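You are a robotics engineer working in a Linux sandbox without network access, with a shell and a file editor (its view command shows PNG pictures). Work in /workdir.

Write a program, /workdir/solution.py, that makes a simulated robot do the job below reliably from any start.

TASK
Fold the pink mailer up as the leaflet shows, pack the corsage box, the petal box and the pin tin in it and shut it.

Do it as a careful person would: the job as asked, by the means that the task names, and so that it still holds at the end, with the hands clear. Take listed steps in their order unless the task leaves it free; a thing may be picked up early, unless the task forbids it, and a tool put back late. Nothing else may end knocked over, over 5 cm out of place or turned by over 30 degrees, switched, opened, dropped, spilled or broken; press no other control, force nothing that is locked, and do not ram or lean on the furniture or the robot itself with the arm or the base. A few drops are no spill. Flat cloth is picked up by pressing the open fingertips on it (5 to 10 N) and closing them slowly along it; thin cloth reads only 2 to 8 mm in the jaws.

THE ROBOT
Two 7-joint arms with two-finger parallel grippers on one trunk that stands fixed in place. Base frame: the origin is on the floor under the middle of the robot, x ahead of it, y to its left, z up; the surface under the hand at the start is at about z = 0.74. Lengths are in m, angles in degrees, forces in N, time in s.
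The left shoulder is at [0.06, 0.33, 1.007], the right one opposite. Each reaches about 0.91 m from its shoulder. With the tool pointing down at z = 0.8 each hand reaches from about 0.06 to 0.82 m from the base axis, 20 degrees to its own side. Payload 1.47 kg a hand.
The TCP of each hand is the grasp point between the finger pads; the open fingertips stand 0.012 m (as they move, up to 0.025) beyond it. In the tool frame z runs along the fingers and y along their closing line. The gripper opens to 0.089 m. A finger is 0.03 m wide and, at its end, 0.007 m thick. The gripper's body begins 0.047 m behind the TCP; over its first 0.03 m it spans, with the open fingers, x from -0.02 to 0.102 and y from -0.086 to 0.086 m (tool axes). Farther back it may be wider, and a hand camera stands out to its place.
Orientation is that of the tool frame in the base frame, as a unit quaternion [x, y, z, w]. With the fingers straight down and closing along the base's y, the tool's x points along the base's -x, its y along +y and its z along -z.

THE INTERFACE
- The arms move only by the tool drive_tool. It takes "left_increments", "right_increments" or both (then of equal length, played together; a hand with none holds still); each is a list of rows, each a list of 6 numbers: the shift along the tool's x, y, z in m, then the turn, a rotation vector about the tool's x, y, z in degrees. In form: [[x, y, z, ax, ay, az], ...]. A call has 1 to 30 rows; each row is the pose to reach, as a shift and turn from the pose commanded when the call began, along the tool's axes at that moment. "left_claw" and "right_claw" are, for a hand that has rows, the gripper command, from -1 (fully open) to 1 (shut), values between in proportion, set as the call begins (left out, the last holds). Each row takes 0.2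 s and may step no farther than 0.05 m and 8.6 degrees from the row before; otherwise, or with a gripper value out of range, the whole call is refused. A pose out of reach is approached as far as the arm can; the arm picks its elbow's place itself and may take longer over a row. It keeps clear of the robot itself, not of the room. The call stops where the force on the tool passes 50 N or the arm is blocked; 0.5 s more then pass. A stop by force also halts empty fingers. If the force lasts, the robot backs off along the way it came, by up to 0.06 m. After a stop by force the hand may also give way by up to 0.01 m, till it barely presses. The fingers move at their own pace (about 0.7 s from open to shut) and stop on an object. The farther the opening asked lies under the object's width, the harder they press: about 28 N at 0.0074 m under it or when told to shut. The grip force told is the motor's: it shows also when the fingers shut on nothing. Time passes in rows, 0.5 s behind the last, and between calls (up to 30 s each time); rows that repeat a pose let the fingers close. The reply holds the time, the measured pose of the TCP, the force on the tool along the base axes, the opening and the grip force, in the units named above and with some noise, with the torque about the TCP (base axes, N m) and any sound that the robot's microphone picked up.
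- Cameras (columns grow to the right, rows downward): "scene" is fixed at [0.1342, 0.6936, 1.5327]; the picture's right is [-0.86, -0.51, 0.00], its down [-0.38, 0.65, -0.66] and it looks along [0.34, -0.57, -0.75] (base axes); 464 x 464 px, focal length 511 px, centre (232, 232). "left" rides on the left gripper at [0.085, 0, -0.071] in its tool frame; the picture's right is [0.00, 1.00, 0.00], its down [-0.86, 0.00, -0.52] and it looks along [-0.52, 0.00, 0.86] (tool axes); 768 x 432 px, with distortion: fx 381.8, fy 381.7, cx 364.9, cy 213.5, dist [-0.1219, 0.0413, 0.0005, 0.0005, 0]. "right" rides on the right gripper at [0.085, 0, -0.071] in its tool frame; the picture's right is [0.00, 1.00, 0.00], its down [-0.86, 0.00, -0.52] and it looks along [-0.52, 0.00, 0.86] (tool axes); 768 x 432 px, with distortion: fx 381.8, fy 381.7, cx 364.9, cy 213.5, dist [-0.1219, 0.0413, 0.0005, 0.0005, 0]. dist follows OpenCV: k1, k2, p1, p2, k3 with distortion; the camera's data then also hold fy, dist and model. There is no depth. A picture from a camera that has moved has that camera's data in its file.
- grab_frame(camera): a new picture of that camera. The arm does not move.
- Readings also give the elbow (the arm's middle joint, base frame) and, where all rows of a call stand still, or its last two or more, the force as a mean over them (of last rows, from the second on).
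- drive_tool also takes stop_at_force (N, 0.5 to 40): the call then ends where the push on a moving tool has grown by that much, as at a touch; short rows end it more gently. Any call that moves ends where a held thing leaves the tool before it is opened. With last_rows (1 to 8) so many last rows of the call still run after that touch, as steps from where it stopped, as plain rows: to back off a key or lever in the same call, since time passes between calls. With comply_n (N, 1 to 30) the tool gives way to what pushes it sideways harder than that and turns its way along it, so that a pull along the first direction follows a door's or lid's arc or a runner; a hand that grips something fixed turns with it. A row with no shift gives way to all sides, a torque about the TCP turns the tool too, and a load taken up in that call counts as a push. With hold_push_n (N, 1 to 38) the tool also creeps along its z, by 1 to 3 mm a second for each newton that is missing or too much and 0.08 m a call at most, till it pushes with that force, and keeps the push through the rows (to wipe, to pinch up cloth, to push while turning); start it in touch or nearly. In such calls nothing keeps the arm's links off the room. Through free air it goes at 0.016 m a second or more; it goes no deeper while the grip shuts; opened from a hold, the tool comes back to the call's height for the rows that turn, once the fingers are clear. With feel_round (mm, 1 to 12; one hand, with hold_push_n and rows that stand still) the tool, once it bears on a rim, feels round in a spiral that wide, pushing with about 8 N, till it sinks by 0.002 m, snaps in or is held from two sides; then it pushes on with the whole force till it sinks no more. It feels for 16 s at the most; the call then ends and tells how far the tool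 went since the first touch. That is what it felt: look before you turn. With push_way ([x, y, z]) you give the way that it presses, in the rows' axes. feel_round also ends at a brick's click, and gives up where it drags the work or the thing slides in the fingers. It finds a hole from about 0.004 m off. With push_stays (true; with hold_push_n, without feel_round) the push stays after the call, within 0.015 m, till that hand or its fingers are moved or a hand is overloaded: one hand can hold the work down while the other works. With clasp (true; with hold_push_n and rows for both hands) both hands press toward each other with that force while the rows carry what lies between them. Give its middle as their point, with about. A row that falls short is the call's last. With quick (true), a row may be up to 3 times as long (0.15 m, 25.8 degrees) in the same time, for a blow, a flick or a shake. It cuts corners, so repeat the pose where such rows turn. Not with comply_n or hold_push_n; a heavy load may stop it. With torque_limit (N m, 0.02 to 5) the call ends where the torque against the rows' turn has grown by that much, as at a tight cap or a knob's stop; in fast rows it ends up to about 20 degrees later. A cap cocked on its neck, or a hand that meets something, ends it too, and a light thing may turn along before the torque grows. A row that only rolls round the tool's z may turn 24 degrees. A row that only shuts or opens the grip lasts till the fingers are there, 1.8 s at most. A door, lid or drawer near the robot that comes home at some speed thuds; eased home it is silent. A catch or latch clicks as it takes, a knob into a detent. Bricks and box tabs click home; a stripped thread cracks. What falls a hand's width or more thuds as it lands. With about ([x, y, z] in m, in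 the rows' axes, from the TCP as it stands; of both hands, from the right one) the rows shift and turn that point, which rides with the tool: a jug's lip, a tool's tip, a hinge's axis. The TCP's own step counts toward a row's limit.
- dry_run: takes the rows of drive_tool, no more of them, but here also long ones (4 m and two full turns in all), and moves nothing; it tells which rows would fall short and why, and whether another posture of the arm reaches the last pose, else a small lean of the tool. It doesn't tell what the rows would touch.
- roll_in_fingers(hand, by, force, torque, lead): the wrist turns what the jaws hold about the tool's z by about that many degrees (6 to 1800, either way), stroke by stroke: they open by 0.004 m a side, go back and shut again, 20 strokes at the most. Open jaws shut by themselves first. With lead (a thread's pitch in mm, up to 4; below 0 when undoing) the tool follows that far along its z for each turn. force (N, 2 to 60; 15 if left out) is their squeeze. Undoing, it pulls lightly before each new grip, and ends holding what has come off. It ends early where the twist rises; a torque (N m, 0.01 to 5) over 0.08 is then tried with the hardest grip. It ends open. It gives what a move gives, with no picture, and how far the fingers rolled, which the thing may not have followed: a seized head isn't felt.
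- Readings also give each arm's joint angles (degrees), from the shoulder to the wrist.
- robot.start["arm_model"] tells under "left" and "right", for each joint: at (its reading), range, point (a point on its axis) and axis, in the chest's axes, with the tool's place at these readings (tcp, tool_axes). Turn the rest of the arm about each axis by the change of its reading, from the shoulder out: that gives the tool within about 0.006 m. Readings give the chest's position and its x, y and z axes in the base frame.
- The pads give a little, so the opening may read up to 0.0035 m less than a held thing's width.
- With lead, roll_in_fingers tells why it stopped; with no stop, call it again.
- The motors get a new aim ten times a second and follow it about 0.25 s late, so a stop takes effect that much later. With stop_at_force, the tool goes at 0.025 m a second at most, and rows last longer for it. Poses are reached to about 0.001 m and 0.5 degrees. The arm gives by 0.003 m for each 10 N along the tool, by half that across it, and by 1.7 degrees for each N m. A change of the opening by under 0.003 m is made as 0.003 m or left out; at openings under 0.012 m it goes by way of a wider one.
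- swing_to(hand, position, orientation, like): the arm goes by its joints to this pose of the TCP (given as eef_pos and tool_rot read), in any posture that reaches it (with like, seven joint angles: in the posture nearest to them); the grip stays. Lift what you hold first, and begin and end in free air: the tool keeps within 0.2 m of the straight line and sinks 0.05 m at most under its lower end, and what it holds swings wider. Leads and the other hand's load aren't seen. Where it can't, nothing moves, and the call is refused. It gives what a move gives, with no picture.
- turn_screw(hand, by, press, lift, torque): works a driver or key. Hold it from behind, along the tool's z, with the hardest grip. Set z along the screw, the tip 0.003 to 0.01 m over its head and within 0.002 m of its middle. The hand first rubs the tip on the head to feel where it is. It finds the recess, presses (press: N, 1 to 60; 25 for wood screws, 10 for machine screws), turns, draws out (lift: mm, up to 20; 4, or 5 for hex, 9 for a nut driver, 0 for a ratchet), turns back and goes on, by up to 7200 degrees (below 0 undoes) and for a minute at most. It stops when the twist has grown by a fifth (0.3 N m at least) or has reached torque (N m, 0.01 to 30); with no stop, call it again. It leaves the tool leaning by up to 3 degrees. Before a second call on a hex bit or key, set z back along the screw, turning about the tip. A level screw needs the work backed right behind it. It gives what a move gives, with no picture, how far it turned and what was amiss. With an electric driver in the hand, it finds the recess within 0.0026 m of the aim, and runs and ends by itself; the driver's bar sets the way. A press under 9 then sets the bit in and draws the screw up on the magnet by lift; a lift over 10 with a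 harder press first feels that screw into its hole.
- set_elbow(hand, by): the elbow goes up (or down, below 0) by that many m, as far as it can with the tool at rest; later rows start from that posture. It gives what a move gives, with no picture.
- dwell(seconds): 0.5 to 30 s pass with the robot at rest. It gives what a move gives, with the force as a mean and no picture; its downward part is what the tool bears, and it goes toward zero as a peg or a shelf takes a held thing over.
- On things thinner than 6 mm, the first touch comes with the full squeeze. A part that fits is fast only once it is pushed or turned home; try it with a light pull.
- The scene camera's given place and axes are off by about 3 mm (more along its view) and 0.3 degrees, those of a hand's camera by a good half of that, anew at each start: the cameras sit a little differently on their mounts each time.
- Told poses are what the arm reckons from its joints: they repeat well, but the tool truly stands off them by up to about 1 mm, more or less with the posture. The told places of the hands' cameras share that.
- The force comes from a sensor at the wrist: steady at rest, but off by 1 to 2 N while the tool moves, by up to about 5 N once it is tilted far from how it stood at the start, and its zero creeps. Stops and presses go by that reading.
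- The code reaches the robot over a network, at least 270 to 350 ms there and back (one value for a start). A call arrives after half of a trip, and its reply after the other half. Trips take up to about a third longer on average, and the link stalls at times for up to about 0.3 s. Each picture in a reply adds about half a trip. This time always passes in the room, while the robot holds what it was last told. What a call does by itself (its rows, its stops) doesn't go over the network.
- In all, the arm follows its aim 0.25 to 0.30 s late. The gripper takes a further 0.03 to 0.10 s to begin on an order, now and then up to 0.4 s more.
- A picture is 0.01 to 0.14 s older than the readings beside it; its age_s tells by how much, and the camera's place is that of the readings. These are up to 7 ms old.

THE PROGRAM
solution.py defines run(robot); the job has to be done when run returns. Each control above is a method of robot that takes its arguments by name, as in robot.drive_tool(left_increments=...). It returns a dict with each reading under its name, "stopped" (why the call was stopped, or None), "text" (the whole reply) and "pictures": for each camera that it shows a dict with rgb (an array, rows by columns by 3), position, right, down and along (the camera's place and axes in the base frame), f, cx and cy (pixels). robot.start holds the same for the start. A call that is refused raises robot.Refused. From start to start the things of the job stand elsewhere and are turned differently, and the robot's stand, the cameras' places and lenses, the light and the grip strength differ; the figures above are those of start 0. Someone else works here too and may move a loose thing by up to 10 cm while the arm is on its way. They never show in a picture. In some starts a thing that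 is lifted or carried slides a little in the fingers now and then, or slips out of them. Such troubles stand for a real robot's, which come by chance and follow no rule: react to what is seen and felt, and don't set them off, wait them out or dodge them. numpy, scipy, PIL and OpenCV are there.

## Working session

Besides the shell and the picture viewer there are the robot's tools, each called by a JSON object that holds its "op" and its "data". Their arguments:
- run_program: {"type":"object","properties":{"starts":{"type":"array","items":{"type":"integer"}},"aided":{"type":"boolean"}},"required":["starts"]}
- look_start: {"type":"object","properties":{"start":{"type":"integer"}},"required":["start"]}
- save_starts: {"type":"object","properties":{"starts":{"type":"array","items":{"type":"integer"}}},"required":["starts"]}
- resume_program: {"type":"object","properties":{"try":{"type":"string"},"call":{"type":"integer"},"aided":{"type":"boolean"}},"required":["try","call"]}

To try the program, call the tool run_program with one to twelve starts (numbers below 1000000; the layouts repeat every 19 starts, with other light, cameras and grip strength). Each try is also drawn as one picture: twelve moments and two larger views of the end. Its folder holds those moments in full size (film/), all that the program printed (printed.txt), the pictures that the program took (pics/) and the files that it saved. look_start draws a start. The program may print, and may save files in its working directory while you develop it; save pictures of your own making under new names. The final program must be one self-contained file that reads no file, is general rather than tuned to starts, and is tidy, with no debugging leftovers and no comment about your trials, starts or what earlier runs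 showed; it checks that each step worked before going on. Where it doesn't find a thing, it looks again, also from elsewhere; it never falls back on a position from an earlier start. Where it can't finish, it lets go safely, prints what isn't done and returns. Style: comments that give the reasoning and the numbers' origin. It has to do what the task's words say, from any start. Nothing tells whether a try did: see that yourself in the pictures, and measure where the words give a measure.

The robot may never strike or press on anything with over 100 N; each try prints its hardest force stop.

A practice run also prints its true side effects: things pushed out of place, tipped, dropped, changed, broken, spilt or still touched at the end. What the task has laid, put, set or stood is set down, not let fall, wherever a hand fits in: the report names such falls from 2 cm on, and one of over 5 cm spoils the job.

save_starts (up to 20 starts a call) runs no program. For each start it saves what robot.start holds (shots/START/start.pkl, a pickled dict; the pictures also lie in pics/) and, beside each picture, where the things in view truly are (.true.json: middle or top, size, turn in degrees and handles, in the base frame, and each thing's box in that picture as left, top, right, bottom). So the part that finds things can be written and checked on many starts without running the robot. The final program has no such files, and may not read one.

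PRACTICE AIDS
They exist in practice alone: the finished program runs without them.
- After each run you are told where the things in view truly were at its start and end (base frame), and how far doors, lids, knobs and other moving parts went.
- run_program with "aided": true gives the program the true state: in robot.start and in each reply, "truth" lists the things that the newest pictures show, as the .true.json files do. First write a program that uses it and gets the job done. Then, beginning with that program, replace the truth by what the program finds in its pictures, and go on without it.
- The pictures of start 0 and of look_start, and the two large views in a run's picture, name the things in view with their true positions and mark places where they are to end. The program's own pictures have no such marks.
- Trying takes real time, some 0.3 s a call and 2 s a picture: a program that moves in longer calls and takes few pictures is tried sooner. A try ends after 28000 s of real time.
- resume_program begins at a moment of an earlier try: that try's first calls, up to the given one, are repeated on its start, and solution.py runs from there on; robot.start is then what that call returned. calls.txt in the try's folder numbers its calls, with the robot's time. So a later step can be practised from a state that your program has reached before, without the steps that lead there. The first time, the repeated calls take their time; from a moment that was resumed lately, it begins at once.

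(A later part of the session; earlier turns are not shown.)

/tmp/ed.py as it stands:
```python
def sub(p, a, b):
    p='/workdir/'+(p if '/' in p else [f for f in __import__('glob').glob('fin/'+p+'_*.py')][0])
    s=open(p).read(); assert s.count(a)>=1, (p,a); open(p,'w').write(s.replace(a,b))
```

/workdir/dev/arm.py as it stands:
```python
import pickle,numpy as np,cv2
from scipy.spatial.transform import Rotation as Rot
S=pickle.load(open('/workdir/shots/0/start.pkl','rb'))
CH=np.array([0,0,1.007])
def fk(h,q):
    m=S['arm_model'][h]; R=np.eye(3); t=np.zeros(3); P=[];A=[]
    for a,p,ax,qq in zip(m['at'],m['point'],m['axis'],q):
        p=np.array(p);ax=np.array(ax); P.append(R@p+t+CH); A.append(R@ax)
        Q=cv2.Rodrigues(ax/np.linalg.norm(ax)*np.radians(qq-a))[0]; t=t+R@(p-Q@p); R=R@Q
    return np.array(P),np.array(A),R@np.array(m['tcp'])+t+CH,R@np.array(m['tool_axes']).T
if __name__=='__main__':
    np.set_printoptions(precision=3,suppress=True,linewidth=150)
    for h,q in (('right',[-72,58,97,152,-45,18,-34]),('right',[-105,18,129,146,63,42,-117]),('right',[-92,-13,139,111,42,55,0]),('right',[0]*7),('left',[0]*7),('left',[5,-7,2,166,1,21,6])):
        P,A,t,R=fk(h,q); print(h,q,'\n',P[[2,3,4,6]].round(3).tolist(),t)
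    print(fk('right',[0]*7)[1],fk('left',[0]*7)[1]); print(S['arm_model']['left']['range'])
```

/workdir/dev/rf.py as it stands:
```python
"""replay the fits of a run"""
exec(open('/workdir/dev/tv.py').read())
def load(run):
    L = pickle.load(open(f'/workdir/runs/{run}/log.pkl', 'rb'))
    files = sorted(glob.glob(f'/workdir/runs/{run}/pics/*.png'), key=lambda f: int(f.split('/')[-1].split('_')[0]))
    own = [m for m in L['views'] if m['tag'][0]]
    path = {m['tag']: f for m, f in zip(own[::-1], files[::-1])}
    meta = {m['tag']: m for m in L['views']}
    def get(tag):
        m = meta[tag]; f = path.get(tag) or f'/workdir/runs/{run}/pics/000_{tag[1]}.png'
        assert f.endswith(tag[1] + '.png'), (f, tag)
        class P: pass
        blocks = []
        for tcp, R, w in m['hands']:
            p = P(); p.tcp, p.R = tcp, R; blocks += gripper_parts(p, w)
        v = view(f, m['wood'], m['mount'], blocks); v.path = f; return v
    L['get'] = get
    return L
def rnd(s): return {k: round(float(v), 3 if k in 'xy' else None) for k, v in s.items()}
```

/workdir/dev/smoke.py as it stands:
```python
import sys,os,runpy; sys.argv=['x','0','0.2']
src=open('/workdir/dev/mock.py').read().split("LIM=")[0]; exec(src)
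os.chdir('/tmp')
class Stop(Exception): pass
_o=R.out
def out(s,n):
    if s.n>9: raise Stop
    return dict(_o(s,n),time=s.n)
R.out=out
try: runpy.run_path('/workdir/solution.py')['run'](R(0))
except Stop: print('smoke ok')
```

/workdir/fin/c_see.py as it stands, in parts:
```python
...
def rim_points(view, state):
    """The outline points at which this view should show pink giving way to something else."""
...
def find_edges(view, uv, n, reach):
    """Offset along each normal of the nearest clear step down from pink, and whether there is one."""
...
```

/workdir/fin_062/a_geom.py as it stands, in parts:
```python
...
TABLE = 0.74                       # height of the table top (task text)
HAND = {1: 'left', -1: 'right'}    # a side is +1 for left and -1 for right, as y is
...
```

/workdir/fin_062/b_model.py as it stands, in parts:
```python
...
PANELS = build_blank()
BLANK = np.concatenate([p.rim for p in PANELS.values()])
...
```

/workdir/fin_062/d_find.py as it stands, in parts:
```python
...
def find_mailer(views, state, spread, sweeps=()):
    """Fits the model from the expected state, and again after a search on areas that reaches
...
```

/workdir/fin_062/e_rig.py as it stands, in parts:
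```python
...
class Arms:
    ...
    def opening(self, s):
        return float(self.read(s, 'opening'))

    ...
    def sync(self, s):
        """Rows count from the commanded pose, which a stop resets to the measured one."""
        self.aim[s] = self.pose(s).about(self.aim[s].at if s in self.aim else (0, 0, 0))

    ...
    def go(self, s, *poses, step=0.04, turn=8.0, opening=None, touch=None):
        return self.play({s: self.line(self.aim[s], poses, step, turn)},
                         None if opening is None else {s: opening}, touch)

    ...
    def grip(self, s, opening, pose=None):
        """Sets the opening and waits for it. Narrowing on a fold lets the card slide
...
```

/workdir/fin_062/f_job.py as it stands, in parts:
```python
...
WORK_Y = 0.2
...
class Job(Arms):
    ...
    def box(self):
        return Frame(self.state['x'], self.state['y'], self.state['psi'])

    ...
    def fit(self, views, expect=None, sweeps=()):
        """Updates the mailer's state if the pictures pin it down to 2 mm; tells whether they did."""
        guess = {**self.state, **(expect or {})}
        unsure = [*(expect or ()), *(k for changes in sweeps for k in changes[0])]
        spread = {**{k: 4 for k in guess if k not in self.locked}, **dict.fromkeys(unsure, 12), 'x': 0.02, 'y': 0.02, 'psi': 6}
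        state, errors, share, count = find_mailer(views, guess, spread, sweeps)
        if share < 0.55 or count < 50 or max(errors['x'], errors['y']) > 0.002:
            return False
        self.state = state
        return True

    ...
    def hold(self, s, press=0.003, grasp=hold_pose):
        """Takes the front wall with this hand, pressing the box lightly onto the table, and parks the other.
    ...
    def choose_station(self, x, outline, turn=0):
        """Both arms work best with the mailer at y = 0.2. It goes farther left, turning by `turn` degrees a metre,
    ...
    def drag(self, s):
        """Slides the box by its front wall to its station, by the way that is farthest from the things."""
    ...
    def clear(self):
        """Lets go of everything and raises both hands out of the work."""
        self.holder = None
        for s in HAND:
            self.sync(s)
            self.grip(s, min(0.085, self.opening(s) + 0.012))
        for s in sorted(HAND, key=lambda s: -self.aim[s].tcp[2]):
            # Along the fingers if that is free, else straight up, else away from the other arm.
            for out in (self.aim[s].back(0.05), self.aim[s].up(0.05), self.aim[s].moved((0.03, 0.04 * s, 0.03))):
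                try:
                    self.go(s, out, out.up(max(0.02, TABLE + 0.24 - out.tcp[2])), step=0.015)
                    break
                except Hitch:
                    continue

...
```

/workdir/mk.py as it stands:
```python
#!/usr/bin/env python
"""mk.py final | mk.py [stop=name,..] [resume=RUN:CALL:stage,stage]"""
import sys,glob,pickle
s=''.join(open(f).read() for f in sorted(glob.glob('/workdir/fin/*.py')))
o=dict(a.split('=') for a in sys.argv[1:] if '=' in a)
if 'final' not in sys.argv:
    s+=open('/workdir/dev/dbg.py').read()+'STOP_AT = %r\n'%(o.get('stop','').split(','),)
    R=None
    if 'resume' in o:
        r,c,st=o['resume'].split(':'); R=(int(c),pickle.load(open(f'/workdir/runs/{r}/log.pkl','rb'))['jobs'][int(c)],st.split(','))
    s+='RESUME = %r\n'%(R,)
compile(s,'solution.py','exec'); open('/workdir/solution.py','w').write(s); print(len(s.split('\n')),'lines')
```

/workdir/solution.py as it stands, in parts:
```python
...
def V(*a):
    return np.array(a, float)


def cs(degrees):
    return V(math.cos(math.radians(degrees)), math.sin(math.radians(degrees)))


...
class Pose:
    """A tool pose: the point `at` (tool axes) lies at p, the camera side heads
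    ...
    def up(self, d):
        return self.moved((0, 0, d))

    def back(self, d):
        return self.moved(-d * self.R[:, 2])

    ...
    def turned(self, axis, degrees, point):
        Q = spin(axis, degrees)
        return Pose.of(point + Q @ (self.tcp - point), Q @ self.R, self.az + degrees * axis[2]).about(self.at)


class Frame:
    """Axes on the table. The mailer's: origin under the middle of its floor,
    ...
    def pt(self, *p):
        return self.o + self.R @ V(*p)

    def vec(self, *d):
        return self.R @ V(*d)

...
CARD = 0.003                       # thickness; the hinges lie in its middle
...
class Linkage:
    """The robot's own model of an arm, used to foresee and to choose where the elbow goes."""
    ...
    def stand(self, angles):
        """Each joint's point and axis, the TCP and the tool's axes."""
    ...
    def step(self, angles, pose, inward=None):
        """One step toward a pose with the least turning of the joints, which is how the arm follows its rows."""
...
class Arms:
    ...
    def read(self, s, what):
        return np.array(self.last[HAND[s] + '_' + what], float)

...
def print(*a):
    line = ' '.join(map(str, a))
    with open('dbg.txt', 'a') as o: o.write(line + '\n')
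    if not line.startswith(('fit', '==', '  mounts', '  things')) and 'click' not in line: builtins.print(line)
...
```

```bash
cd /workdir && grep -B4 -A6 "not seen" runs/062_start10/dbg.txt | cut -c1-170; sed -n 1,75p fin/h_walls.py; t(){ awk -v a=$2 -v b=$3 '/^#/{n=substr($1,2)+0} n>=a&&n<=b' runs/$1/trace.txt | sed -E 's/\| [A-Za-z]+=[^|]*\| q/| q/' | cut -c1-190; }; t 062_start23 76 86; grep -A3 "== fold_back" runs/062_start23/dbg.txt | cut -c1-150;
```

```text
fit #173 q=0.90 n=326 err 1.4 1.0 0.2 RFE 84/87
fit #185 q=0.90 n=179 err 1.3 0.5 1.4 LBE 85/90 LO 43/90
== square_back(1,) #185 t=349
fit #192 q=0.88 n=148 err -0.7 1.1 0.9 LO 43/90
locking the left wall: the mailer is not seen as expected; looking again
fit #202 q=0.95 n=354 err -0.9 -0.9 0.7 front 89/90 back 89/89 lid -6/-6 LFE 63/86 LBE 84/85 LO 42/42 LW 7/7 RFE 81/86 RBE 81/85 RO 43/42
== roll_side(1,) #202 t=376
fit #205 q=0.85 n=321 err 0.7 -0.2 1.2 LFE 63/86 RFE 83/86 RBE 81/85
  #217 roll_side: heard: click, click
fit #226 q=0.89 n=149 err 2.1 -0.4 1.4 LI 90/87 RFE 83/86 RBE 81/85
== roll_side(-1,) #226 t=428


# ---------------------------------------------------------------- back wall, ears and side walls

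def lifting_pose(M, s):
    """A deeper hold on the front wall than hold_pose, to lift the blank by."""
    return M.pose((-0.0615, 0.05 * s, 0.045), -90 * s, (0, 25 * s))


def fold_back(job, deepest):
    """The left hand works the back wall by the lid's wing. If the blank still lies flat, the right
    hand first lifts it into a ramp so that the wing can be reached. With the lid kept upright, the
    wall is then pressed down to 160 degrees, till the grip is at the height given."""
    M = job.hold(-1, 0, lifting_pose)
    P, axis, front_hinge = job.aim[-1], M.vec(0, 1, 0), M.pt(-0.0615, 0, CARD / 2)
    LIFT = 0.17                                        # leaves room for the gripper under the wing
    ramp = -math.degrees(math.asin(LIFT / 0.3635))     # the flap's end stays on the table

    def lifted(h):
        return P.turned(axis, 12 * h / LIFT, front_hinge).up(h)

    def wing(h, floor, wall, lid, along=0.058):
        """The grip on the wing; floor, wall and lid are angles against the table."""
        hinge = front_hinge + V(0, 0, h) + sum(M.vec(size * cs(a)[0], 0, size * cs(a)[1])
                                               for size, a in ((0.123, floor), (0.063, wall)))
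        return Pose(hinge + M.vec(along, 0.092, 0), M.psi, M.vec(0, 72, 0)[:2]).back(0.026).turned(axis, -lid, hinge)

    def move(a, b, n):
        steps = np.linspace(a, b, n + 1)[1:]
        job.play({1: job.line(job.aim[1], [wing(*k) for k in steps]), -1: [lifted(k[0]) for k in steps]})
        return b

    if job.angle('back') < 45:
        at = (LIFT, ramp, ramp, ramp, 0.058)
        near = wing(*at).back(0.055).up(-0.018)
        job.both([near.moved((0, 0.02, 0.08))], [P.up(0.03), lifted(LIFT)], step=0.03, openings={1: 0.04})
        job.go(1, near)
        job.go(1, wing(*at).up(-0.004), wing(*at), step=0.01)
        job.pinch(1, 'wing')
        at = move(at, (0.07, -3, 0, 2, 0.058), 8)
        at = move(at, (0, 0, 40, 42, 0.058), 10)
        job.state.update({'back': 45, 'L wing': 8})
    else:
        at = (0, 0, job.angle('back'), job.lid_angle, 0.058)
        job.go(1, wing(*at).back(0.07), opening=0.05)
        job.go(1, wing(*at), step=0.015)
        job.pinch(1, 'wing')
    at = move(at, (0, 0, 85, 85, 0.058), 9)
    at = move(at, (0, 0, 150, 85, 0.058), 13)
    job.state.update({'back': 80, 'lid': -25, 'L back ear': -36, 'R back ear': -36})
    for wall in range(156, 200, 4):
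        at = move(at, (0, 0, wall, 85, 0.058), 2)
        if job.pose(1).tcp[2] < TABLE + deepest or job.push(1) > 45:
            break

    # The wing has crept some 4 mm in the pads. The lid's fold, bent back meanwhile, is
    # bent 15 degrees forward, so that the lid stands nearly upright by itself.
    at = move(at, (0, 0, 90, 85, 0.054), 14)
    at = move(at, (0, 0, 82, 97, 0.054), 3)
    move(at, (0, 0, 88, 78, 0.054), 4)
    job.release(1, 0.045, job.aim[1].back(0.07), job.aim[1].back(0.12).up(0.04))
    job.swing(1, watch_pose(M, 1))
    job.let_go()
    job.go(-1, hold_pose(M, -1).up(0.13))
    job.look({'back': 86, 'lid': -8}, sweep(40, 100, 'back') + sweep(-45, 15, 'lid'))


# The finger's lean along x and y for each angle of an ear, chosen to keep the
# gripper's body off the lid's wing (back ear, +1) and off the front wall (front ear, -1).
EAR_LEANS = {1: np.array([(-15, 15, 50), (0, 12, 50), (45, -8, 45), (90, -16, 32), (130, -18, 18), (165, -20, 10)]),
             -1: np.array([(-65, -10, 0), (0, -10, 5), (45, -6, 18), (90, 0, 22), (130, 8, 16), (165, 12, 10)])}


EAR_IN = 72    # an ear at this angle is pushed the rest of the way by the side wall

#78 t=155 hold:940 | l [-18, 241, 209] F[1, -1, 0] w0.0 | r [-63, -48, 95] F[0, 0, 0] w40.0 | q [-36, 19, -1, 105, 42, 94, -138] [-81, -52, 114, 103, 82, 61, -92] ey-82
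#79 t=157 hold:941 | l [-18, 241, 209] F[1, -1, 0] w0.0 | r [-63, -48, 45] F[0, 0, 0] w40.0 | q [-36, 19, -1, 105, 42, 94, -138] [-84, -56, 118, 103, 87, 58, -95] ey-70
#80 t=158 pinch:783 | l [-17, 242, 209] F[1, -1, 0] w0.0 | r [-62, -47, 45] F[0, 0, 0] w2.9 | q [-36, 19, -1, 105, 42, 94, -138] [-84, -56, 118, 103, 87, 58, -95] ey-70
#81 t=159 hold:944 | l [-17, 242, 209] F[1, -1, 0] w0.0 | r [-62, -47, 45] F[0, 0, 0] w3.2 | q [-36, 19, -1, 105, 42, 94, -138] [-84, -56, 118, 103, 87, 58, -95] ey-70
#82 t=165 fold_back:1237 | l [173, 187, 142] F[2, -2, 0] w40.0 | r [-46, -49, 214] F[0, 0, -1] w2.9 | q [-39, 86, 60, 29, 8, 107, 12] [-91, -45, 110, 88, 70, 83, -78] ey-110
#83 t=166 fold_back:1238 | l [173, 187, 142] F[2, -2, -1] w40.0 | r [-46, -49, 214] F[0, 0, -1] w2.9 | q [-39, 86, 60, 29, 8, 107, 12] [-91, -45, 110, 88, 70, 83, -78] ey-110
   >> left hand out of reach, approached as far as the arm can: row 1 (row 1: the arm is stretched; short by 0.028 m and 0.0 degrees)
#84 t=167 clear:979 | l [173, 187, 142] F[2, -2, -1] w52.0 | r [-46, -49, 214] F[0, 0, -1] w2.9 | q [-39, 86, 60, 29, 8, 107, 12] [-91, -45, 110, 88, 70, 83, -78] ey-110
#85 t=169 clear:979 | l [191, 188, 142] F[2, -2, -1] w52.0 | r [-32, -45, 214] F[0, 0, 0] w14.7 | q [-39, 86, 60, 29, 8, 107, 12] [-91, -45, 110, 88, 70, 83, -78] ey-110
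   >> heard: thud
#86 t=171 clear:984 | l [191, 188, 142] F[2, -2, -1] w52.0 | r [-23, -66, 279] F[0, 0, 0] w14.7 | q [-39, 86, 60, 29, 8, 107, 12] [-93, -41, 107, 82, 66, 90, -75] ey-128
== fold_back(np.float64(0.073),) #73 t=147
fit #77 q=0.94 n=535 err -1.6 0.7 -0.4
  #83 fold_back: left hand out of reach, approached as far as the arm can: row 1 (row 1: the arm is stretched; short by 0.028 m
folding the back wall: out of reach, approached as far as the arm can: row 1 (row 1: the arm is stretched; short by 0.028 m and 0.0 degrees); looking 
--
== fold_back(np.float64(0.06899999999999999),) #98 t=186
fit #101 q=0.83 n=439 err 1.5 0.4 0.1
fit #131 q=0.79 n=276 err 0.9 0.8 -0.5 back 86/87 lid -7/-9 RBE -39/-42
fit #134 q=0.90 n=314 err -0.5 0.6 -0.8 lid -6/-9 RBE -39/-42
```

```bash
cd /workdir && cat > /tmp/p3.py <<'E'
import pickle, numpy as np, sys, glob
exec(open('/workdir/solution.py').read().split('# ======== development only')[0])
st=pickle.load(open('/workdir/shots/1/start.pkl','rb'))
K=Linkage(st['arm_model']['left'],1)
for y in (0.2,0.24,0.28,0.32):
  out='y %.2f'%y
  for x in (0.39,0.41,0.43,0.45,0.47,0.49):
    M=Frame(x,y,0); front_hinge=M.pt(-0.0615,0,CARD/2); axis=M.vec(0,1,0); LIFT=0.17; ramp=-math.degrees(math.asin(LIFT/0.3635))
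    def wing(h, floor, wall, lid, along=0.058):
        hinge = front_hinge + V(0, 0, h) + sum(M.vec(size * cs(a)[0], 0, size * cs(a)[1]) for size, a in ((0.123, floor), (0.063, wall)))
        return Pose(hinge + M.vec(along, 0.092, 0), M.psi, M.vec(0, 72, 0)[:2]).back(0.026).turned(axis, -lid, hinge)
    r=[]
    for P in (wing(LIFT,ramp,ramp,ramp).back(0.055).up(-0.018), wing(0.07,-3,0,2)):
        q=V(-39,70,60,50,8,107,12)
        for _ in range(60): q=K.step(q,P)
        r.append('%3.0f/%2.0f'%(q[3],1000*np.linalg.norm(K.stand(q)[2]-P.tcp)))
    out+=' | %.2f '%x+' '.join(r)
  print(out)
E=[]
for r in glob.glob('/workdir/runs/0[56][2689]_*'):
    try: L=pickle.load(open(r+'/log.pkl','rb'))
    except Exception: continue
    for f in L['fits']:
        s,e,q,n=f['fit']; T=f['truth']
        if max(e['x'],e['y'])>0.0015: print(r[-12:],f['tags'][0][0],'sig %.1f %.1f'%(1e3*e['x'],1e3*e['y']),'q %.2f'%q,n,'err %.1f'%(1000*math.hypot(s['x']-T['x'],s['y']-T['y'])))
E
python /tmp/p3.py; for r in runs/05[89]_* runs/062_*; do echo $r $(grep fold_back $r/trace.txt | sed -n 2p | sed -E 's/.*\| q (\[[^]]*\]).*/\1/'); done; sed -n 60,135p fin/i_pack.py
```

```text
y 0.20 | 0.39  88/ 0 104/ 0 | 0.41  82/ 0  99/ 0 | 0.43  75/ 0  93/ 0 | 0.45  68/ 0  87/ 0 | 0.47  59/ 0  81/ 0 | 0.49  47/ 0  74/ 0
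y 0.24 | 0.39  80/ 0  98/ 0 | 0.41  74/ 0  93/ 0 | 0.43  66/ 0  88/ 0 | 0.45  58/ 0  82/ 0 | 0.47  45/ 0  75/ 0 | 0.49  17/ 5  67/ 0
y 0.28 | 0.39  71/ 0  92/ 0 | 0.41  64/ 0  87/ 0 | 0.43  54/ 0  81/ 0 | 0.45  41/ 0  74/ 0 | 0.47   9/13  67/ 0 | 0.49  30/26  58/ 0
y 0.32 | 0.39  59/ 0  85/ 0 | 0.41  49/ 0  79/ 0 | 0.43  29/ 0  72/ 0 | 0.45   6/21  65/ 0 | 0.47  35/35  56/ 0 | 0.49  22/46  43/ 0
/062_start10 191 sig 2.0 1.0 q 0.88 148 err 1.3
runs/058_start13 [-29, 56, -4, 80, 54, 103, -28]
runs/058_start17 [-14, 57, -22, 82, 66, 110, -33]
runs/058_start3 [-15, 57, -21, 83, 69, 108, -31]
runs/058_start6 [-32, 62, -4, 69, 53, 108, -25]
runs/059_start1 [-6, 59, -32, 86, 72, 115, -36]
runs/059_start2 [-6, 59, -32, 84, 71, 115, -36]
runs/059_start4 [-24, 76, -2, 45, 60, 108, -12]
runs/059_start5 [-14, 57, -22, 82, 66, 110, -33]
runs/059_start6 [-20, 66, -24, 66, 67, 118, -29]
runs/059_start8 [-37, 75, -2, 46, 52, 116, -18]
runs/062_start10 [-12, 56, -24, 85, 67, 110, -34]
runs/062_start14
runs/062_start23 [-39, 86, 60, 29, 8, 107, 12]
runs/062_start9 [-19, 62, -14, 71, 65, 108, -25]
    at, p = (0, 0, tip_z(item.width)), V(f['x'], f['y'], TABLE)
    if is_inside(job, name):
        az = M.psi + (90 if item.round else 180 + wrap(f['psi'] - M.psi, 180))
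        lean = 0 if item.round else np.interp(M.local(p)[1], (-0.05, -0.02, 0.02, 0.055), (8, 0, 0, -12))
        return Pose(p, az, M.vec(0, lean, 0)[:2], at)
    middle = heading_from(-1, p) + 60
    return Pose(p, 90 if item.round else middle + wrap(f['psi'] - middle, 180), at=at)


def pack(job, name):
    """The right hand takes a thing from wherever it lies and sets it down in its place in the box."""
    item = ITEMS[name]
    job.let_go()
    job.park(1)
    for _ in range(4):
        if name not in job.things:
            hunt(job, name)
            if is_packed(job, name):
                return
        inside, (x, y, _) = is_inside(job, name), corners_in_box(job, name).mean(0)
        if not inside and y > -0.195 and abs(x) < 0.15:
            job.park(-1)
            job.choose_station(LID_X, BOX_ROOM)
            job.drag(1)
            job.park(1)
            job.look()
        G = grasp_pose(job, name)
        way = [gate(job.box).up(0.04)] if inside != (job.box.local(job.aim[-1].tcp)[1] > -0.12) else []
        job.go(-1, *way, G.up(0.14), opening=0.08)
        job.sync(-1)
        seen = find_item(job.view('right'), item, job.state, G.p[:2], 0.15)
        job.things.pop(name)
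        if seen:
            job.things[name] = seen
            if seen['whole'] and math.hypot(seen['x'] - G.p[0], seen['y'] - G.p[1]) < 0.025:
                break
    else:
        raise Hitch('the %s is not seen under the hand' % name)

    # It may lie on the board, the table or the box's floor, so the fingertips feel for the ground.
    G = grasp_pose(job, name)
    job.go(-1, G.up(0.1), G.up(0.04), step=0.025, opening=item.width + (0.012 if inside else 0.02))
    job.things.pop(name)
    job.go(-1, G.up(-0.003), step=0.003, touch=2.5)
    ground = job.aim[-1].p[2] - TABLE
    if ground > 0.016 and not inside:
        raise Hitch('a finger came down on the %s' % name)
    height = item.height - 0.011
    G = G.up(min(ground, 0.006) + height)
    job.go(-1, G)
    if abs(job.grip(-1, item.width - 0.008) - item.width) > 0.004:
        raise Hitch('the fingers did not close on the %s' % name)

    def slot(M):
        """A leaning thing lands on its inner edge. The tin is gripped along x, between the other two."""
        if item.round:
            return M.pose((-0.008, item.y, CARD + height), 90, at=G.at)
        edge = -math.copysign(item.width / 2, item.y)
        return M.pose((0.002, item.y + edge, CARD), 180, (0, item.lean), (0, edge, G.at[2] + height)).about(G.at)

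    try:
        D = slot(job.box)
        way = [] if inside else [D.put(gate(job.box).p, G.at)]
        job.go(-1, G.up(0.03 if inside else 0.1), *way, step=0.03)
        if not inside and not job.fit([job.view('left')]):
            raise Hitch('the mailer is not seen as expected')
        D = slot(job.box)
        job.go(-1, D.up(0.03 if inside else 0.1), D.up(0.016), step=0.03)
    except Hitch:
        if job.opening(-1) > item.width - 0.004:       # still held: back to where it came from
            job.go(-1, job.aim[-1].up(0.05), G.up(0.1), G, step=0.03)
        raise
    job.go(-1, D.up(-0.003), step=0.002, touch=3)
    job.release(-1, item.width + 0.007, job.aim[-1].back(0.03), step=0.01)
    job.go(-1, job.aim[-1].moved(job.box.vec(-0.01, 0, 0.11)))
    look_into_box(job)
```

```bash
cd /workdir && python - <<'E'
exec(open('/tmp/ed.py').read())
sub('f', '''        """Lets go of everything and raises both hands out of the work."""
        self.holder = None
        for s in HAND:
            self.sync(s)
            self.grip(s, min(0.085, self.opening(s) + 0.012))
        for s in sorted(HAND, key=lambda s: -self.aim[s].tcp[2]):
''', '''        """Lets go of everything and raises both hands out of the work. A lifted blank is set down first."""
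        holder, self.holder = self.holder, None
        for s in sorted(HAND, key=lambda s: (s == holder, -self.aim[s].tcp[2])):
            self.sync(s)
            if s == holder and self.aim[s].tcp[2] > TABLE + 0.07:
                self.go(s, self.aim[s].up(TABLE + 0.05 - self.aim[s].tcp[2]), step=0.015)
            self.grip(s, min(0.085, self.opening(s) + 0.012))
''')
sub('f', "max(errors['x'], errors['y']) > 0.002", "max(errors['x'], errors['y']) > 0.003")
sub('f', "pin it down to 2 mm", "pin it down to 3 mm")
sub('h', '''    M = job.hold(-1, 0, lifting_pose)
''', '''    reach = 0.475 - 0.45 * (job.box.o[1] - WORK_Y)     # farther out, the left arm is too short for the wing
    if job.box.o[0] > reach:
        job.choose_station(max(reach - 0.025, job.edge.o[0] + 0.085), BLANK)
        job.drag(-1)
    M = job.hold(-1, 0, lifting_pose)
''')
E
python mk.py && python dev/smoke.py 2>&1 | tail -1; python dev/mock.py 4 2>&1 | tail -22 | cut -c1-100
```

```text
1911 lines
Stopped: the blank or the table's edge was not found. Not done: finding the things, folding the mailer, packing, shutting the mailer.
survey           3   9 r.sw=47
calibrate       17 169 l.j7=166 r.sw=47
lift_front      13 104 r.j6=-8
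crease_fron0.   10  74 r.sw=51
fold_back0.     35 154 l.j7=167 l.ez=890 r.sw=57
fold_ears1      16  96 l.j4=168 l.j7=170 l.j6=-1
fold_ears-1     19 108 r.sw=106 r.j7=170
raise_side-1     7  50 
raise_side1     14  71 r.sw=58
roll_side1      14 122 l.j4=165 l.j6=-22 l.err=43 l.dq=60
roll_side-1     23 143 r.sw=66
packco          12  78 r.sw=63 r.j7=167
packpe          12  84 r.sw=47 r.j7=166
packpi          12  89 
fold_lid_parts  34 186 
shut_lid        16 187 r.sw=65
The mailer is folded, packed and shut.
269 calls 1760 rows 71 pics 23 extra
```

{"op": "run_program", "data": {"starts": [14,42,11,12], "aided": true}}

```text
start 14: the program ran to its end; ended at 801 s after 424 calls; force stops 0; side effects: none; picture: runs/063_start14/film.png
truly, at the start (base frame, m): pink mailer middle [0.524, 0.228, 0.741], turned -78.0 degrees; corsage box middle [0.531, -0.099, 0.756], turned -46.0 degrees; pink mailer inside top [0.528, 0.229, 0.743], turned -78.0 degrees; petal box middle [0.47, -0.159, 0.755], turned -46.0 degrees; pin tin middle [0.409, -0.218, 0.754], turned -46.0 degrees; pink mailer back wall middle [0.615, 0.248, 0.741], turned to -0.0 degrees (shut 90.0, open 0.0); pink mailer left back ear middle [0.587, 0.372, 0.741], turned to 0.0 degrees (shut 90.0, open 0.0); pink mailer left outer wall middle [0.495, 0.36, 0.741], turned to 0.0 degrees (shut 90.0, open 0.0); pink mailer lid middle [0.704, 0.267, 0.741], turned to -0.0 degrees (shut 90.0, open 0.0); pink mailer front wall middle [0.434, 0.208, 0.741], turned to 0.0 degrees (shut 90.0, open 0.0); pink mailer right back ear middle [0.641, 0.123, 0.741], turned to 0.0 degrees (shut 90.0, open 0.0); order board middle [0.47, -0.159, 0.743], turned -46.0 degrees; pink mailer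 left wall top middle [0.488, 0.394, 0.741], turned to 0.0 degrees (shut 90.0, open 0.0); pink mailer right outer wall middle [0.553, 0.096, 0.741], turned to 0.0 degrees (shut 90.0, open 0.0); pink mailer left lid wing middle [0.681, 0.38, 0.741], turned to 0.0 degrees (shut 90.0, open 0.0); pink mailer left front ear middle [0.407, 0.333, 0.741], turned to -0.0 degrees (shut 90.0, open 0.0)
truly, at the end (base frame, m): pink mailer middle [0.436, 0.222, 0.741], turned -85.0 degrees; pink mailer left wall top middle [0.427, 0.322, 0.804], turned to 92.2 degrees (shut 90.0, open 0.0); pink mailer left outer wall middle [0.427, 0.325, 0.773], turned to 89.6 degrees (shut 90.0, open 0.0); pink mailer left lid wing middle [0.429, 0.314, 0.779], turned to 89.0 degrees (shut 90.0, open 0.0); pink mailer left inner wall middle [0.428, 0.318, 0.773], turned to 87.1 degrees (shut 90.0, open 0.0); pink mailer right wall top middle [0.444, 0.122, 0.804], turned to 91.4 degrees (shut 90.0, open 0.0); pink mailer lid middle [0.436, 0.222, 0.802], turned to 91.5 degrees (shut 90.0, open 0.0); pink mailer back wall middle [0.496, 0.227, 0.773], turned to 90.7 degrees (shut 90.0, open 0.0); pink mailer right outer wall middle [0.444, 0.119, 0.773], turned to 89.6 degrees (shut 90.0, open 0.0); pink mailer tuck flap middle [0.377, 0.217, 0.772], turned to 88.1 degrees (shut 90.0, open 0.0); pink mailer front wall middle [0.374, 0.217, 0.773], turned to 89.7 degrees (shut 90.0, open 0.0); pink mailer right inner wall middle [0.443, 0.126, 0.773], turned to 88.0 degrees (shut 90.0, open 0.0); pink mailer right lid wing middle [0.443, 0.136, 0.779], turned to 103.1 degrees (shut 90.0, open 0.0); order board middle [0.47, -0.159, 0.743], turned -46.0 degrees
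truly, parts that move: pink mailer back wall turns from 90 (shut) to 0 (open) degrees: -0 at the start, -0.1 to 163.6 on the way, 90.7 at the end; pink mailer left back ear turns from 90 (shut) to 0 (open) degrees: 0 at the start, -78.8 to 159.3 on the way, 89.6 at the end; pink mailer left outer wall turns from 90 (shut) to 0 (open) degrees: 0 at the start, 0 to 90.4 on the way, 89.6 at the end; pink mailer lid turns from 90 (shut) to 0 (open) degrees: -0 at the start, -78.4 to 91.5 on the way, 91.5 at the end; pink mailer front wall turns from 90 (shut) to 0 (open) degrees: 0 at the start, 0 to 160.3 on the way, 89.7 at the end; pink mailer right back ear turns from 90 (shut) to 0 (open) degrees: 0 at the start, -78.8 to 155.2 on the way, 89.8 at the end; pink mailer left wall top turns from 90 (shut) to 0 (open) degrees: 0 at the start, 0 to 99 on the way, 92.2 at the end; pink mailer right outer wall turns from 90 (shut) to 0 (open) degrees: 0 at the start, -1.1 to 90.4 on the way, 89.6 at the end
calibrating the cameras: the mailer is not seen as expected; looking again
  #28 relocate: right hand out of reach, approached as far as the arm can: row 1
calibrating the cameras: the mailer is not seen as expected; looking again
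  #44 relocate: right hand out of reach, approached as far as the arm can: row 1
  #46 relocate: right hand out of reach, approached as far as the arm can: row 1
calibrating the cameras: the mailer is not seen as expected; looking again
  #61 relocate: right hand out of reach, approached as far as the arm can: row 1
  #63 relocate: right hand out of reach, approached as far as the arm can: row 1
The mailer is folded, packed and shut.

start 42: the program ran to its end; ended at 732 s after 361 calls; force stops 0; side effects: none; picture: runs/063_start42/film.png
truly, at the start (base frame, m): pink mailer middle [0.585, 0.284, 0.741], turned -40.0 degrees; corsage box middle [0.614, -0.275, 0.756], turned -147.0 degrees; pink mailer inside top [0.588, 0.287, 0.743], turned -40.0 degrees; petal box middle [0.567, -0.204, 0.755], turned -147.0 degrees; pin tin middle [0.521, -0.132, 0.754], turned -147.0 degrees; order board middle [0.567, -0.204, 0.743], turned -147.0 degrees; pink mailer left front ear middle [0.428, 0.295, 0.741], turned to -0.0 degrees (shut 90.0, open 0.0); pink mailer front wall middle [0.525, 0.213, 0.741], turned to 0.0 degrees (shut 90.0, open 0.0); pink mailer left outer wall middle [0.481, 0.371, 0.741], turned to 0.0 degrees (shut 90.0, open 0.0); pink mailer left wall top middle [0.455, 0.393, 0.741], turned to 0.0 degrees (shut 90.0, open 0.0); pink mailer left inner wall middle [0.428, 0.415, 0.741], turned to 0.0 degrees (shut 90.0, open 0.0); pink mailer right front ear middle [0.624, 0.132, 0.741], turned to -0.0 degrees (shut 90.0, open 0.0); pink mailer left back ear middle [0.546, 0.436, 0.741], turned to 0.0 degrees (shut 90.0, open 0.0); pink mailer back wall middle [0.645, 0.355, 0.741], turned to -0.0 degrees (shut 90.0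, open 0.0); pink mailer right outer wall middle [0.688, 0.197, 0.741], turned to 0.0 degrees (shut 90.0, open 0.0)
truly, at the end (base frame, m): pink mailer middle [0.443, 0.208, 0.741], turned -86.0 degrees; pink mailer left wall top middle [0.436, 0.308, 0.804], turned to 92.7 degrees (shut 90.0, open 0.0); pink mailer left outer wall middle [0.435, 0.311, 0.773], turned to 89.6 degrees (shut 90.0, open 0.0); pink mailer left lid wing middle [0.437, 0.3, 0.779], turned to 89.0 degrees (shut 90.0, open 0.0); pink mailer left inner wall middle [0.436, 0.304, 0.773], turned to 86.7 degrees (shut 90.0, open 0.0); pink mailer lid middle [0.444, 0.208, 0.802], turned to 91.5 degrees (shut 90.0, open 0.0); pink mailer right wall top middle [0.451, 0.108, 0.804], turned to 91.8 degrees (shut 90.0, open 0.0); pink mailer back wall middle [0.504, 0.213, 0.773], turned to 90.7 degrees (shut 90.0, open 0.0); pink mailer right outer wall middle [0.451, 0.105, 0.773], turned to 89.6 degrees (shut 90.0, open 0.0); pink mailer tuck flap middle [0.385, 0.204, 0.772], turned to 88.1 degrees (shut 90.0, open 0.0); pink mailer front wall middle [0.382, 0.203, 0.773], turned to 89.7 degrees (shut 90.0, open 0.0); pink mailer right inner wall middle [0.45, 0.112, 0.773], turned to 87.6 degrees (shut 90.0, open 0.0); pink mailer right lid wing middle [0.45, 0.122, 0.779], turned to 103.2 degrees (shut 90.0, open 0.0); order board middle [0.567, -0.204, 0.743], turned -147.0 degrees
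truly, parts that move: pink mailer left front ear turns from 90 (shut) to 0 (open) degrees: -0 at the start, -78.9 to 165.8 on the way, 89.5 at the end; pink mailer front wall turns from 90 (shut) to 0 (open) degrees: 0 at the start, -0.5 to 161.8 on the way, 89.7 at the end; pink mailer left outer wall turns from 90 (shut) to 0 (open) degrees: 0 at the start, 0 to 90.4 on the way, 89.6 at the end; pink mailer left wall top turns from 90 (shut) to 0 (open) degrees: 0 at the start, 0 to 99.3 on the way, 92.7 at the end; pink mailer left inner wall turns from 90 (shut) to 0 (open) degrees: 0 at the start, 0 to 109.3 on the way, 86.7 at the end; pink mailer right front ear turns from 90 (shut) to 0 (open) degrees: -0 at the start, -78.9 to 165.8 on the way, 89.5 at the end; pink mailer left back ear turns from 90 (shut) to 0 (open) degrees: 0 at the start, -78.8 to 161.3 on the way, 89.6 at the end; pink mailer back wall turns from 90 (shut) to 0 (open) degrees: -0 at the start, -0.3 to 163.1 on the way, 90.7 at the end
The mailer is folded, packed and shut.

start 11: the program ran to its end; ended at 808 s after 393 calls; force stops 0; side effects: none; picture: runs/063_start11/film.png
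truly, at the start (base frame, m): pink mailer middle [0.45, 0.105, 0.741], turned -59.0 degrees; corsage box middle [0.333, -0.3, 0.756], turned 88.0 degrees; pink mailer inside top [0.454, 0.107, 0.743], turned -59.0 degrees; petal box middle [0.418, -0.304, 0.755], turned 88.0 degrees; pin tin middle [0.502, -0.307, 0.754], turned 88.0 degrees; pink mailer front wall middle [0.37, 0.058, 0.741], turned to 0.0 degrees (shut 90.0, open 0.0); pink mailer right front ear middle [0.436, -0.051, 0.741], turned to -0.0 degrees (shut 90.0, open 0.0); order board middle [0.418, -0.304, 0.743], turned 88.0 degrees; pink mailer left front ear middle [0.306, 0.168, 0.741], turned to -0.0 degrees (shut 90.0, open 0.0); pink mailer right outer wall middle [0.519, -0.011, 0.741], turned to 0.0 degrees (shut 90.0, open 0.0); pink mailer left outer wall middle [0.381, 0.221, 0.741], turned to 0.0 degrees (shut 90.0, open 0.0); pink mailer back wall middle [0.53, 0.153, 0.741], turned to -0.0 degrees (shut 90.0, open 0.0); pink mailer right wall top middle [0.537, -0.041, 0.741], turned to 0.0 degrees (shut 90.0, open 0.0); pink mailer left wall top middle [0.363, 0.251, 0.741], turned to 0.0 degrees (shut 90.0, open 0.0); pink mailer right back ear middle [0.594, 0.043, 0.741], turned to 0.0 degrees (shut 90.0, open 0.0); pink mailer right inner wall middle [0.554, -0.07, 0.741], turned to 0.0 degrees (shut 90.0, open 0.0)
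truly, at the end (base frame, m): pink mailer left wall top middle [0.436, 0.371, 0.805], turned to 87.0 degrees (shut 90.0, open 0.0); pink mailer left outer wall middle [0.436, 0.374, 0.773], turned to 89.6 degrees (shut 90.0, open 0.0); pink mailer left lid wing middle [0.437, 0.363, 0.779], turned to 89.1 degrees (shut 90.0, open 0.0); pink mailer left inner wall middle [0.436, 0.367, 0.774], turned to 92.3 degrees (shut 90.0, open 0.0); pink mailer lid middle [0.444, 0.271, 0.802], turned to 91.5 degrees (shut 90.0, open 0.0); pink mailer right wall top middle [0.451, 0.171, 0.804], turned to 92.4 degrees (shut 90.0, open 0.0); pink mailer back wall middle [0.504, 0.275, 0.773], turned to 90.7 degrees (shut 90.0, open 0.0); pink mailer right outer wall middle [0.451, 0.168, 0.773], turned to 89.6 degrees (shut 90.0, open 0.0); pink mailer tuck flap middle [0.385, 0.266, 0.772], turned to 88.1 degrees (shut 90.0, open 0.0); pink mailer front wall middle [0.382, 0.266, 0.773], turned to 89.7 degrees (shut 90.0, open 0.0); pink mailer right inner wall middle [0.451, 0.175, 0.773], turned to 87.0 degrees (shut 90.0, open 0.0); pink mailer right lid wing middle [0.451, 0.184, 0.779], turned to 103.2 degrees (shut 90.0, open 0.0); order board middle [0.418, -0.304, 0.743], turned 88.0 degrees
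truly, parts that move: pink mailer front wall turns from 90 (shut) to 0 (open) degrees: 0 at the start, 0 to 160.8 on the way, 89.7 at the end; pink mailer right front ear turns from 90 (shut) to 0 (open) degrees: -0 at the start, -76.9 to 166.2 on the way, 89.5 at the end; pink mailer left front ear turns from 90 (shut) to 0 (open) degrees: -0 at the start, -76.9 to 165.3 on the way, 89.5 at the end; pink mailer right outer wall turns from 90 (shut) to 0 (open) degrees: 0 at the start, 0 to 90.4 on the way, 89.6 at the end; pink mailer left outer wall turns from 90 (shut) to 0 (open) degrees: 0 at the start, 0 to 90.4 on the way, 89.6 at the end; pink mailer back wall turns from 90 (shut) to 0 (open) degrees: -0 at the start, -0.2 to 158.3 on the way, 90.7 at the end; pink mailer right wall top turns from 90 (shut) to 0 (open) degrees: 0 at the start, 0 to 98.9 on the way, 92.4 at the end; pink mailer left wall top turns from 90 (shut) to 0 (open) degrees: 0 at the start, 0 to 98.5 on the way, 87 at the end
  #271 pack: stopped in row 5 (right hand): the held thing left the tool; the commanded pose is now the measured one
packing the pin tin: stopped in row 5 (right hand): the held thing left the tool; the commanded pose is now the measured one; looking again
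packing the pin tin: the mailer is not seen as expected; looking again
The mailer is folded, packed and shut.

start 12: the program ran to its end; ended at 725 s after 348 calls; force stops 0; side effects: none; picture: runs/063_start12/film.png
truly, at the start (base frame, m): pink mailer middle [0.388, 0.128, 0.741], turned -61.0 degrees; corsage box middle [0.395, -0.389, 0.756], turned -170.0 degrees; pink mailer inside top [0.391, 0.13, 0.743], turned -61.0 degrees; petal box middle [0.38, -0.306, 0.755], turned -170.0 degrees; pin tin middle [0.365, -0.222, 0.754], turned -170.0 degrees; pink mailer right outer wall middle [0.453, 0.01, 0.741], turned to 0.0 degrees (shut 90.0, open 0.0); pink mailer right back ear middle [0.53, 0.061, 0.741], turned to 0.0 degrees (shut 90.0, open 0.0); pink mailer back wall middle [0.469, 0.173, 0.741], turned to -0.0 degrees (shut 90.0, open 0.0); pink mailer right wall top middle [0.47, -0.02, 0.741], turned to 0.0 degrees (shut 90.0, open 0.0); pink mailer right inner wall middle [0.487, -0.05, 0.741], turned to 0.0 degrees (shut 90.0, open 0.0); pink mailer right front ear middle [0.37, -0.028, 0.741], turned to -0.0 degrees (shut 90.0, open 0.0); pink mailer front wall middle [0.307, 0.083, 0.741], turned to 0.0 degrees (shut 90.0, open 0.0); pink mailer right lid wing middle [0.606, 0.117, 0.741], turned to 0.0 degrees (shut 90.0, open 0.0); pink mailer lid middle [0.549, 0.218, 0.741], turned to -0.0 degrees (shut 90.0, open 0.0); order board middle [0.38, -0.306, 0.743], turned -170.0 degrees; pink mailer left back ear middle [0.406, 0.284, 0.741], turned to 0.0 degrees (shut 90.0, open 0.0)
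truly, at the end (base frame, m): pink mailer middle [0.445, 0.208, 0.741], turned -86.0 degrees; pink mailer left wall top middle [0.439, 0.308, 0.804], turned to 92.5 degrees (shut 90.0, open 0.0); pink mailer left outer wall middle [0.438, 0.311, 0.773], turned to 89.6 degrees (shut 90.0, open 0.0); pink mailer left lid wing middle [0.44, 0.3, 0.779], turned to 89.0 degrees (shut 90.0, open 0.0); pink mailer left inner wall middle [0.439, 0.304, 0.773], turned to 86.9 degrees (shut 90.0, open 0.0); pink mailer lid middle [0.446, 0.208, 0.802], turned to 91.5 degrees (shut 90.0, open 0.0); pink mailer right wall top middle [0.452, 0.108, 0.804], turned to 92.7 degrees (shut 90.0, open 0.0); pink mailer back wall middle [0.506, 0.212, 0.773], turned to 90.7 degrees (shut 90.0, open 0.0); pink mailer tuck flap middle [0.387, 0.204, 0.772], turned to 88.1 degrees (shut 90.0, open 0.0); pink mailer front wall middle [0.384, 0.204, 0.773], turned to 89.7 degrees (shut 90.0, open 0.0); pink mailer right outer wall middle [0.453, 0.105, 0.773], turned to 89.6 degrees (shut 90.0, open 0.0); pink mailer right inner wall middle [0.452, 0.112, 0.773], turned to 86.7 degrees (shut 90.0, open 0.0); pink mailer right lid wing middle [0.452, 0.122, 0.779], turned to 103.2 degrees (shut 90.0, open 0.0); order board middle [0.38, -0.306, 0.743], turned -170.0 degrees
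truly, parts that move: pink mailer right outer wall turns from 90 (shut) to 0 (open) degrees: 0 at the start, 0 to 90.4 on the way, 89.6 at the end; pink mailer right back ear turns from 90 (shut) to 0 (open) degrees: 0 at the start, -31.5 to 155.9 on the way, 90 at the end; pink mailer back wall turns from 90 (shut) to 0 (open) degrees: -0 at the start, -0.2 to 158.3 on the way, 90.7 at the end; pink mailer right wall top turns from 90 (shut) to 0 (open) degrees: 0 at the start, 0 to 99 on the way, 92.7 at the end; pink mailer right inner wall turns from 90 (shut) to 0 (open) degrees: 0 at the start, 0 to 109.3 on the way, 86.7 at the end; pink mailer right front ear turns from 90 (shut) to 0 (open) degrees: -0 at the start, -77.6 to 163.4 on the way, 89.5 at the end; pink mailer front wall turns from 90 (shut) to 0 (open) degrees: 0 at the start, 0 to 161.1 on the way, 89.7 at the end; pink mailer right lid wing turns from 90 (shut) to 0 (open) degrees: 0 at the start, 0 to 172 on the way, 103.2 at the end
  #40 lift_front: right hand out of reach, approached as far as the arm can: row 1
The mailer is folded, packed and shut.
```

```bash
cd /workdir && cp -r fin fin_063; sed -n 1,24p runs/063_start14/dbg.txt | cut -c1-150; grep -E "things|^fit" runs/063_start14/dbg.txt | tail -16 | cut -c1-170;  echo; grep -A14 "pack('pin" runs/063_start11/dbg.txt | cut -c1-190
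```

```text
== survey #0 t=0
fit #8 q=0.89 n=300 err 1.9 -2.7 0.3
== calibrate #8 t=13
fit #11 q=0.89 n=292 err 2.0 -2.8 0.3
fit #18 q=0.31 n=111 err 1.4 -3.5 -0.2
calibrating the cameras: the mailer is not seen as expected; looking again
  #28 relocate: right hand out of reach, approached as far as the arm can: row 1
fit #31 q=0.89 n=587 err -0.8 -3.3 -0.0
== calibrate #31 t=48
fit #35 q=0.34 n=130 err 1.7 -3.3 -0.2
calibrating the cameras: the mailer is not seen as expected; looking again
  #44 relocate: right hand out of reach, approached as far as the arm can: row 1
  #46 relocate: right hand out of reach, approached as far as the arm can: row 1
fit #49 q=0.87 n=567 err -0.3 -2.6 -0.0
== calibrate #49 t=72
fit #52 q=0.33 n=125 err 1.2 -3.3 -0.2
calibrating the cameras: the mailer is not seen as expected; looking again
  #61 relocate: right hand out of reach, approached as far as the arm can: row 1
  #63 relocate: right hand out of reach, approached as far as the arm can: row 1
fit #66 q=0.91 n=593 err -0.6 -3.2 -0.0
== calibrate #66 t=94
fit #69 q=0.77 n=293 err 1.0 -2.7 -0.3
fit #75 q=0.82 n=300 err 1.5 -2.5 -0.6
  mounts [-1.4  2.5 -0.9  0.1 -0.1 -0.1] [-1.9  1.   2.  -0.   0.1  0.1] edge [0.3117 0.2   ] 0.2 err [-0.0, -0.0006, -0.5677]
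fit #293 q=0.95 n=145 err 0.7 -1.5 0.1 LI 90/87
fit #300 q=0.89 n=310 err 0.4 -1.7 -0.1 LI 90/87
  things [('pet', [30.0, -357.0], [29.0, -360.0, 15.0]), ('pin', [-32.0, -417.0], [-32.0, -419.0, 14.0]), ('cor', [2.0, -46.0], [1.0, -49.0, 13.0])]
fit #309 q=0.96 n=148 err 0.3 -1.7 0.1 LI 90/87
fit #316 q=0.87 n=304 err 0.2 -2.0 -0.1 LI 90/87
  things [('pin', [-32.0, -417.0], [-32.0, -419.0, 14.0]), ('cor', [3.0, -46.0], [1.0, -49.0, 13.0]), ('pet', [-1.0, 53.0], [0.0, 52.0, 12.0])]
fit #325 q=0.95 n=146 err 0.4 -1.7 0.1 LI 90/87
fit #332 q=0.87 n=309 err -0.1 -1.9 0.1 LI 90/87
  things [('cor', [5.0, -47.0], [1.0, -49.0, 13.0]), ('pet', [-1.0, 53.0], [0.0, 52.0, 12.0]), ('pin', [-8.0, 7.0], [-8.0, 5.0, 11.0])]
fit #337 q=0.95 n=300 err 0.3 -1.9 0.2 LI 90/87
fit #370 q=0.78 n=409 err 0.5 -2.1 -0.0 flap 36/78 LI 90/87 LW 85/87 RW 102/104
fit #375 q=0.92 n=300 err -0.1 -1.8 0.1 flap 36/78 LI 90/87
fit #378 q=0.83 n=262 err 0.8 -2.4 -0.3 flap 36/78 LI 90/87
fit #403 q=0.77 n=360 err 0.7 -1.6 -0.2 flap 76/82 LW 85/87 RW 101/104
fit #411 q=0.92 n=280 err 0.4 -0.1 -0.3 LW 85/88
fit #424 q=0.55 n=249 err 0.8 -2.2 0.1 lid 90/92 flap 89/88 LW 85/89

== pack('pin tin',) #261 t=536
fit #270 q=0.95 n=146 err 2.0 -0.0 0.3 RI 90/87
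  #271 pack: stopped in row 5 (right hand): the held thing left the tool; the commanded pose is now the measured one
packing the pin tin: stopped in row 5 (right hand): the held thing left the tool; the commanded pose is now the measured one; looking again
fit #284 q=0.92 n=382 err 0.7 0.8 -0.7 lid -9/-9 LW 7/6 RI 90/87
== pack('pin tin',) #284 t=578
== hunt('pin tin',) #285 t=582
fit #289 q=0.75 n=262 err -1.6 -0.2 -0.3 RI 90/87
fit #295 q=0.54 n=198 err 4.4 1.2 -1.1 RI 90/87
packing the pin tin: the mailer is not seen as expected; looking again
fit #305 q=0.92 n=379 err 0.6 0.8 -0.7 lid -9/-9 LW 7/6 RI 90/87
== pack('pin tin',) #305 t=615
fit #310 q=0.64 n=204 err 2.4 0.7 -2.0 RI 90/87
fit #320 q=0.94 n=268 err 1.1 0.6 -1.0 RI 90/87
fit #328 q=0.95 n=144 err 2.1 -0.0 -0.2 RI 90/87
fit #335 q=0.74 n=266 err -2.0 -0.5 -0.9 lid -18/-15 RI 90/87
  things [('cor', [6.0, -46.0], [3.0, -47.0, 13.0]), ('pet', [4.0, 52.0], [6.0, 51.0, 12.0]), ('pin', [-7.0, 2.0], [-7.0, 2.0, 11.0])]
== fold_lid_parts #335 t=669
fit #339 q=0.93 n=297 err 0.3 0.2 -1.2 RI 90/87
fit #372 q=0.90 n=472 err 0.1 0.5 -1.4 flap 80/77 LW 88/87 RI 90/87 RW 106/104
== shut_lid #372 t=746
== tuck_flap #372 t=746
fit #380 q=0.62 n=187 err -0.7 0.0 1.2 RW 107/103
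fit #393 q=0.87 n=484 err -0.5 0.6 -0.3 lid 91/92 flap 85/88 RW 107/103
The mailer is folded, packed and shut.
```

```bash
cd /workdir && sed -n 13,60p dev/tv.py; cat > /tmp/ov.py <<'E'
"""ov.py RUN:FITN ... -> picture with points (green ok, red not) and the pink layer"""
import sys
exec(open('/workdir/dev/rf.py').read())
rows=[]
for a in sys.argv[1:]:
    run,n=a.split(':'); L=load(run)
    f=[f for f in L['fits'] if f['tags'][-1][0]+1==int(n)][0]
    vs=[L['get'](t) for t in f['tags']]
    s,e,q,c=find_mailer(vs,f['state'],f['spread'],f['sweeps']); print(a,'q %.2f n %d'%(q,c),{k:(round(s.get(k,0)),round(f['truth'][k])) for k in PANELS if k in f['truth'] and abs(s.get(k,0)-f['truth'][k])>4})
    for v in vs:
        im=v.rgb[...,::-1].copy(); _,_,uv,nn=rim_points(v,s)
        if len(uv):
            off,found=find_edges(v,uv,nn,3)
            for p,ok in zip(uv,found&(abs(off)<3)): cv2.circle(im,tuple(np.round(p).astype(int)),2,(0,200,0) if ok else (255,0,0),-1)
        rows.append(np.hstack([im,cv2.cvtColor((v.pink*255).astype(np.uint8),cv2.COLOR_GRAY2BGR)]))
cv2.imwrite('/tmp/a.png',cv2.resize(np.vstack(rows),None,fx=0.75,fy=0.75,interpolation=cv2.INTER_AREA))
E
python /tmp/ov.py 063_start14:18 063_start14:424
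```

```text
    return T
def true_state(T):
    m = T['pink mailer']; return dict(x=m['centre'][0], y=m['centre'][1], psi=wrap(m['yaw'] + 90))
def draw(v, state, layer=False):
    im = (v.rgb[..., ::-1] if not layer else (np.dstack([v.pink * 0, v.wood * .5, v.pink]) * 255).astype(np.uint8)).copy()
    _, _, uv, n = rim_points(v, state)
    if len(uv):
        off, ok = find_edges(v, uv, n, 3)
        for p, o, k in zip(uv, off, ok): cv2.circle(im, tuple(np.round(p * 16).astype(int).tolist()), 14, (0, 255, 0) if k and abs(o) < 2 else (255, 0, 0), -1, cv2.LINE_AA, 4)
    return im
def sheet(ims, cols, path='/tmp/a.png', scale=1):
    ims = [cv2.copyMakeBorder(i[:432], 0, 0, 0, 768 - i.shape[1], 0) for i in ims]; ims += [ims[0] * 0] * (-len(ims) % cols)
    cv2.imwrite(path, cv2.resize(np.vstack([np.hstack(ims[i:i + cols]) for i in range(0, len(ims), cols)]), None, fx=scale, fy=scale, interpolation=cv2.INTER_AREA))Traceback (most recent call last):
  File "/tmp/ov.py", line 7, in <module>
    f=[f for f in L['fits'] if f['tags'][-1][0]+1==int(n)][0]
      ~~~~~~~~~~~~~~~~~~~~~~~~~~~~~~~~~~~~~~~~~~~~~~~~~~~~^^^
IndexError: list index out of range
```

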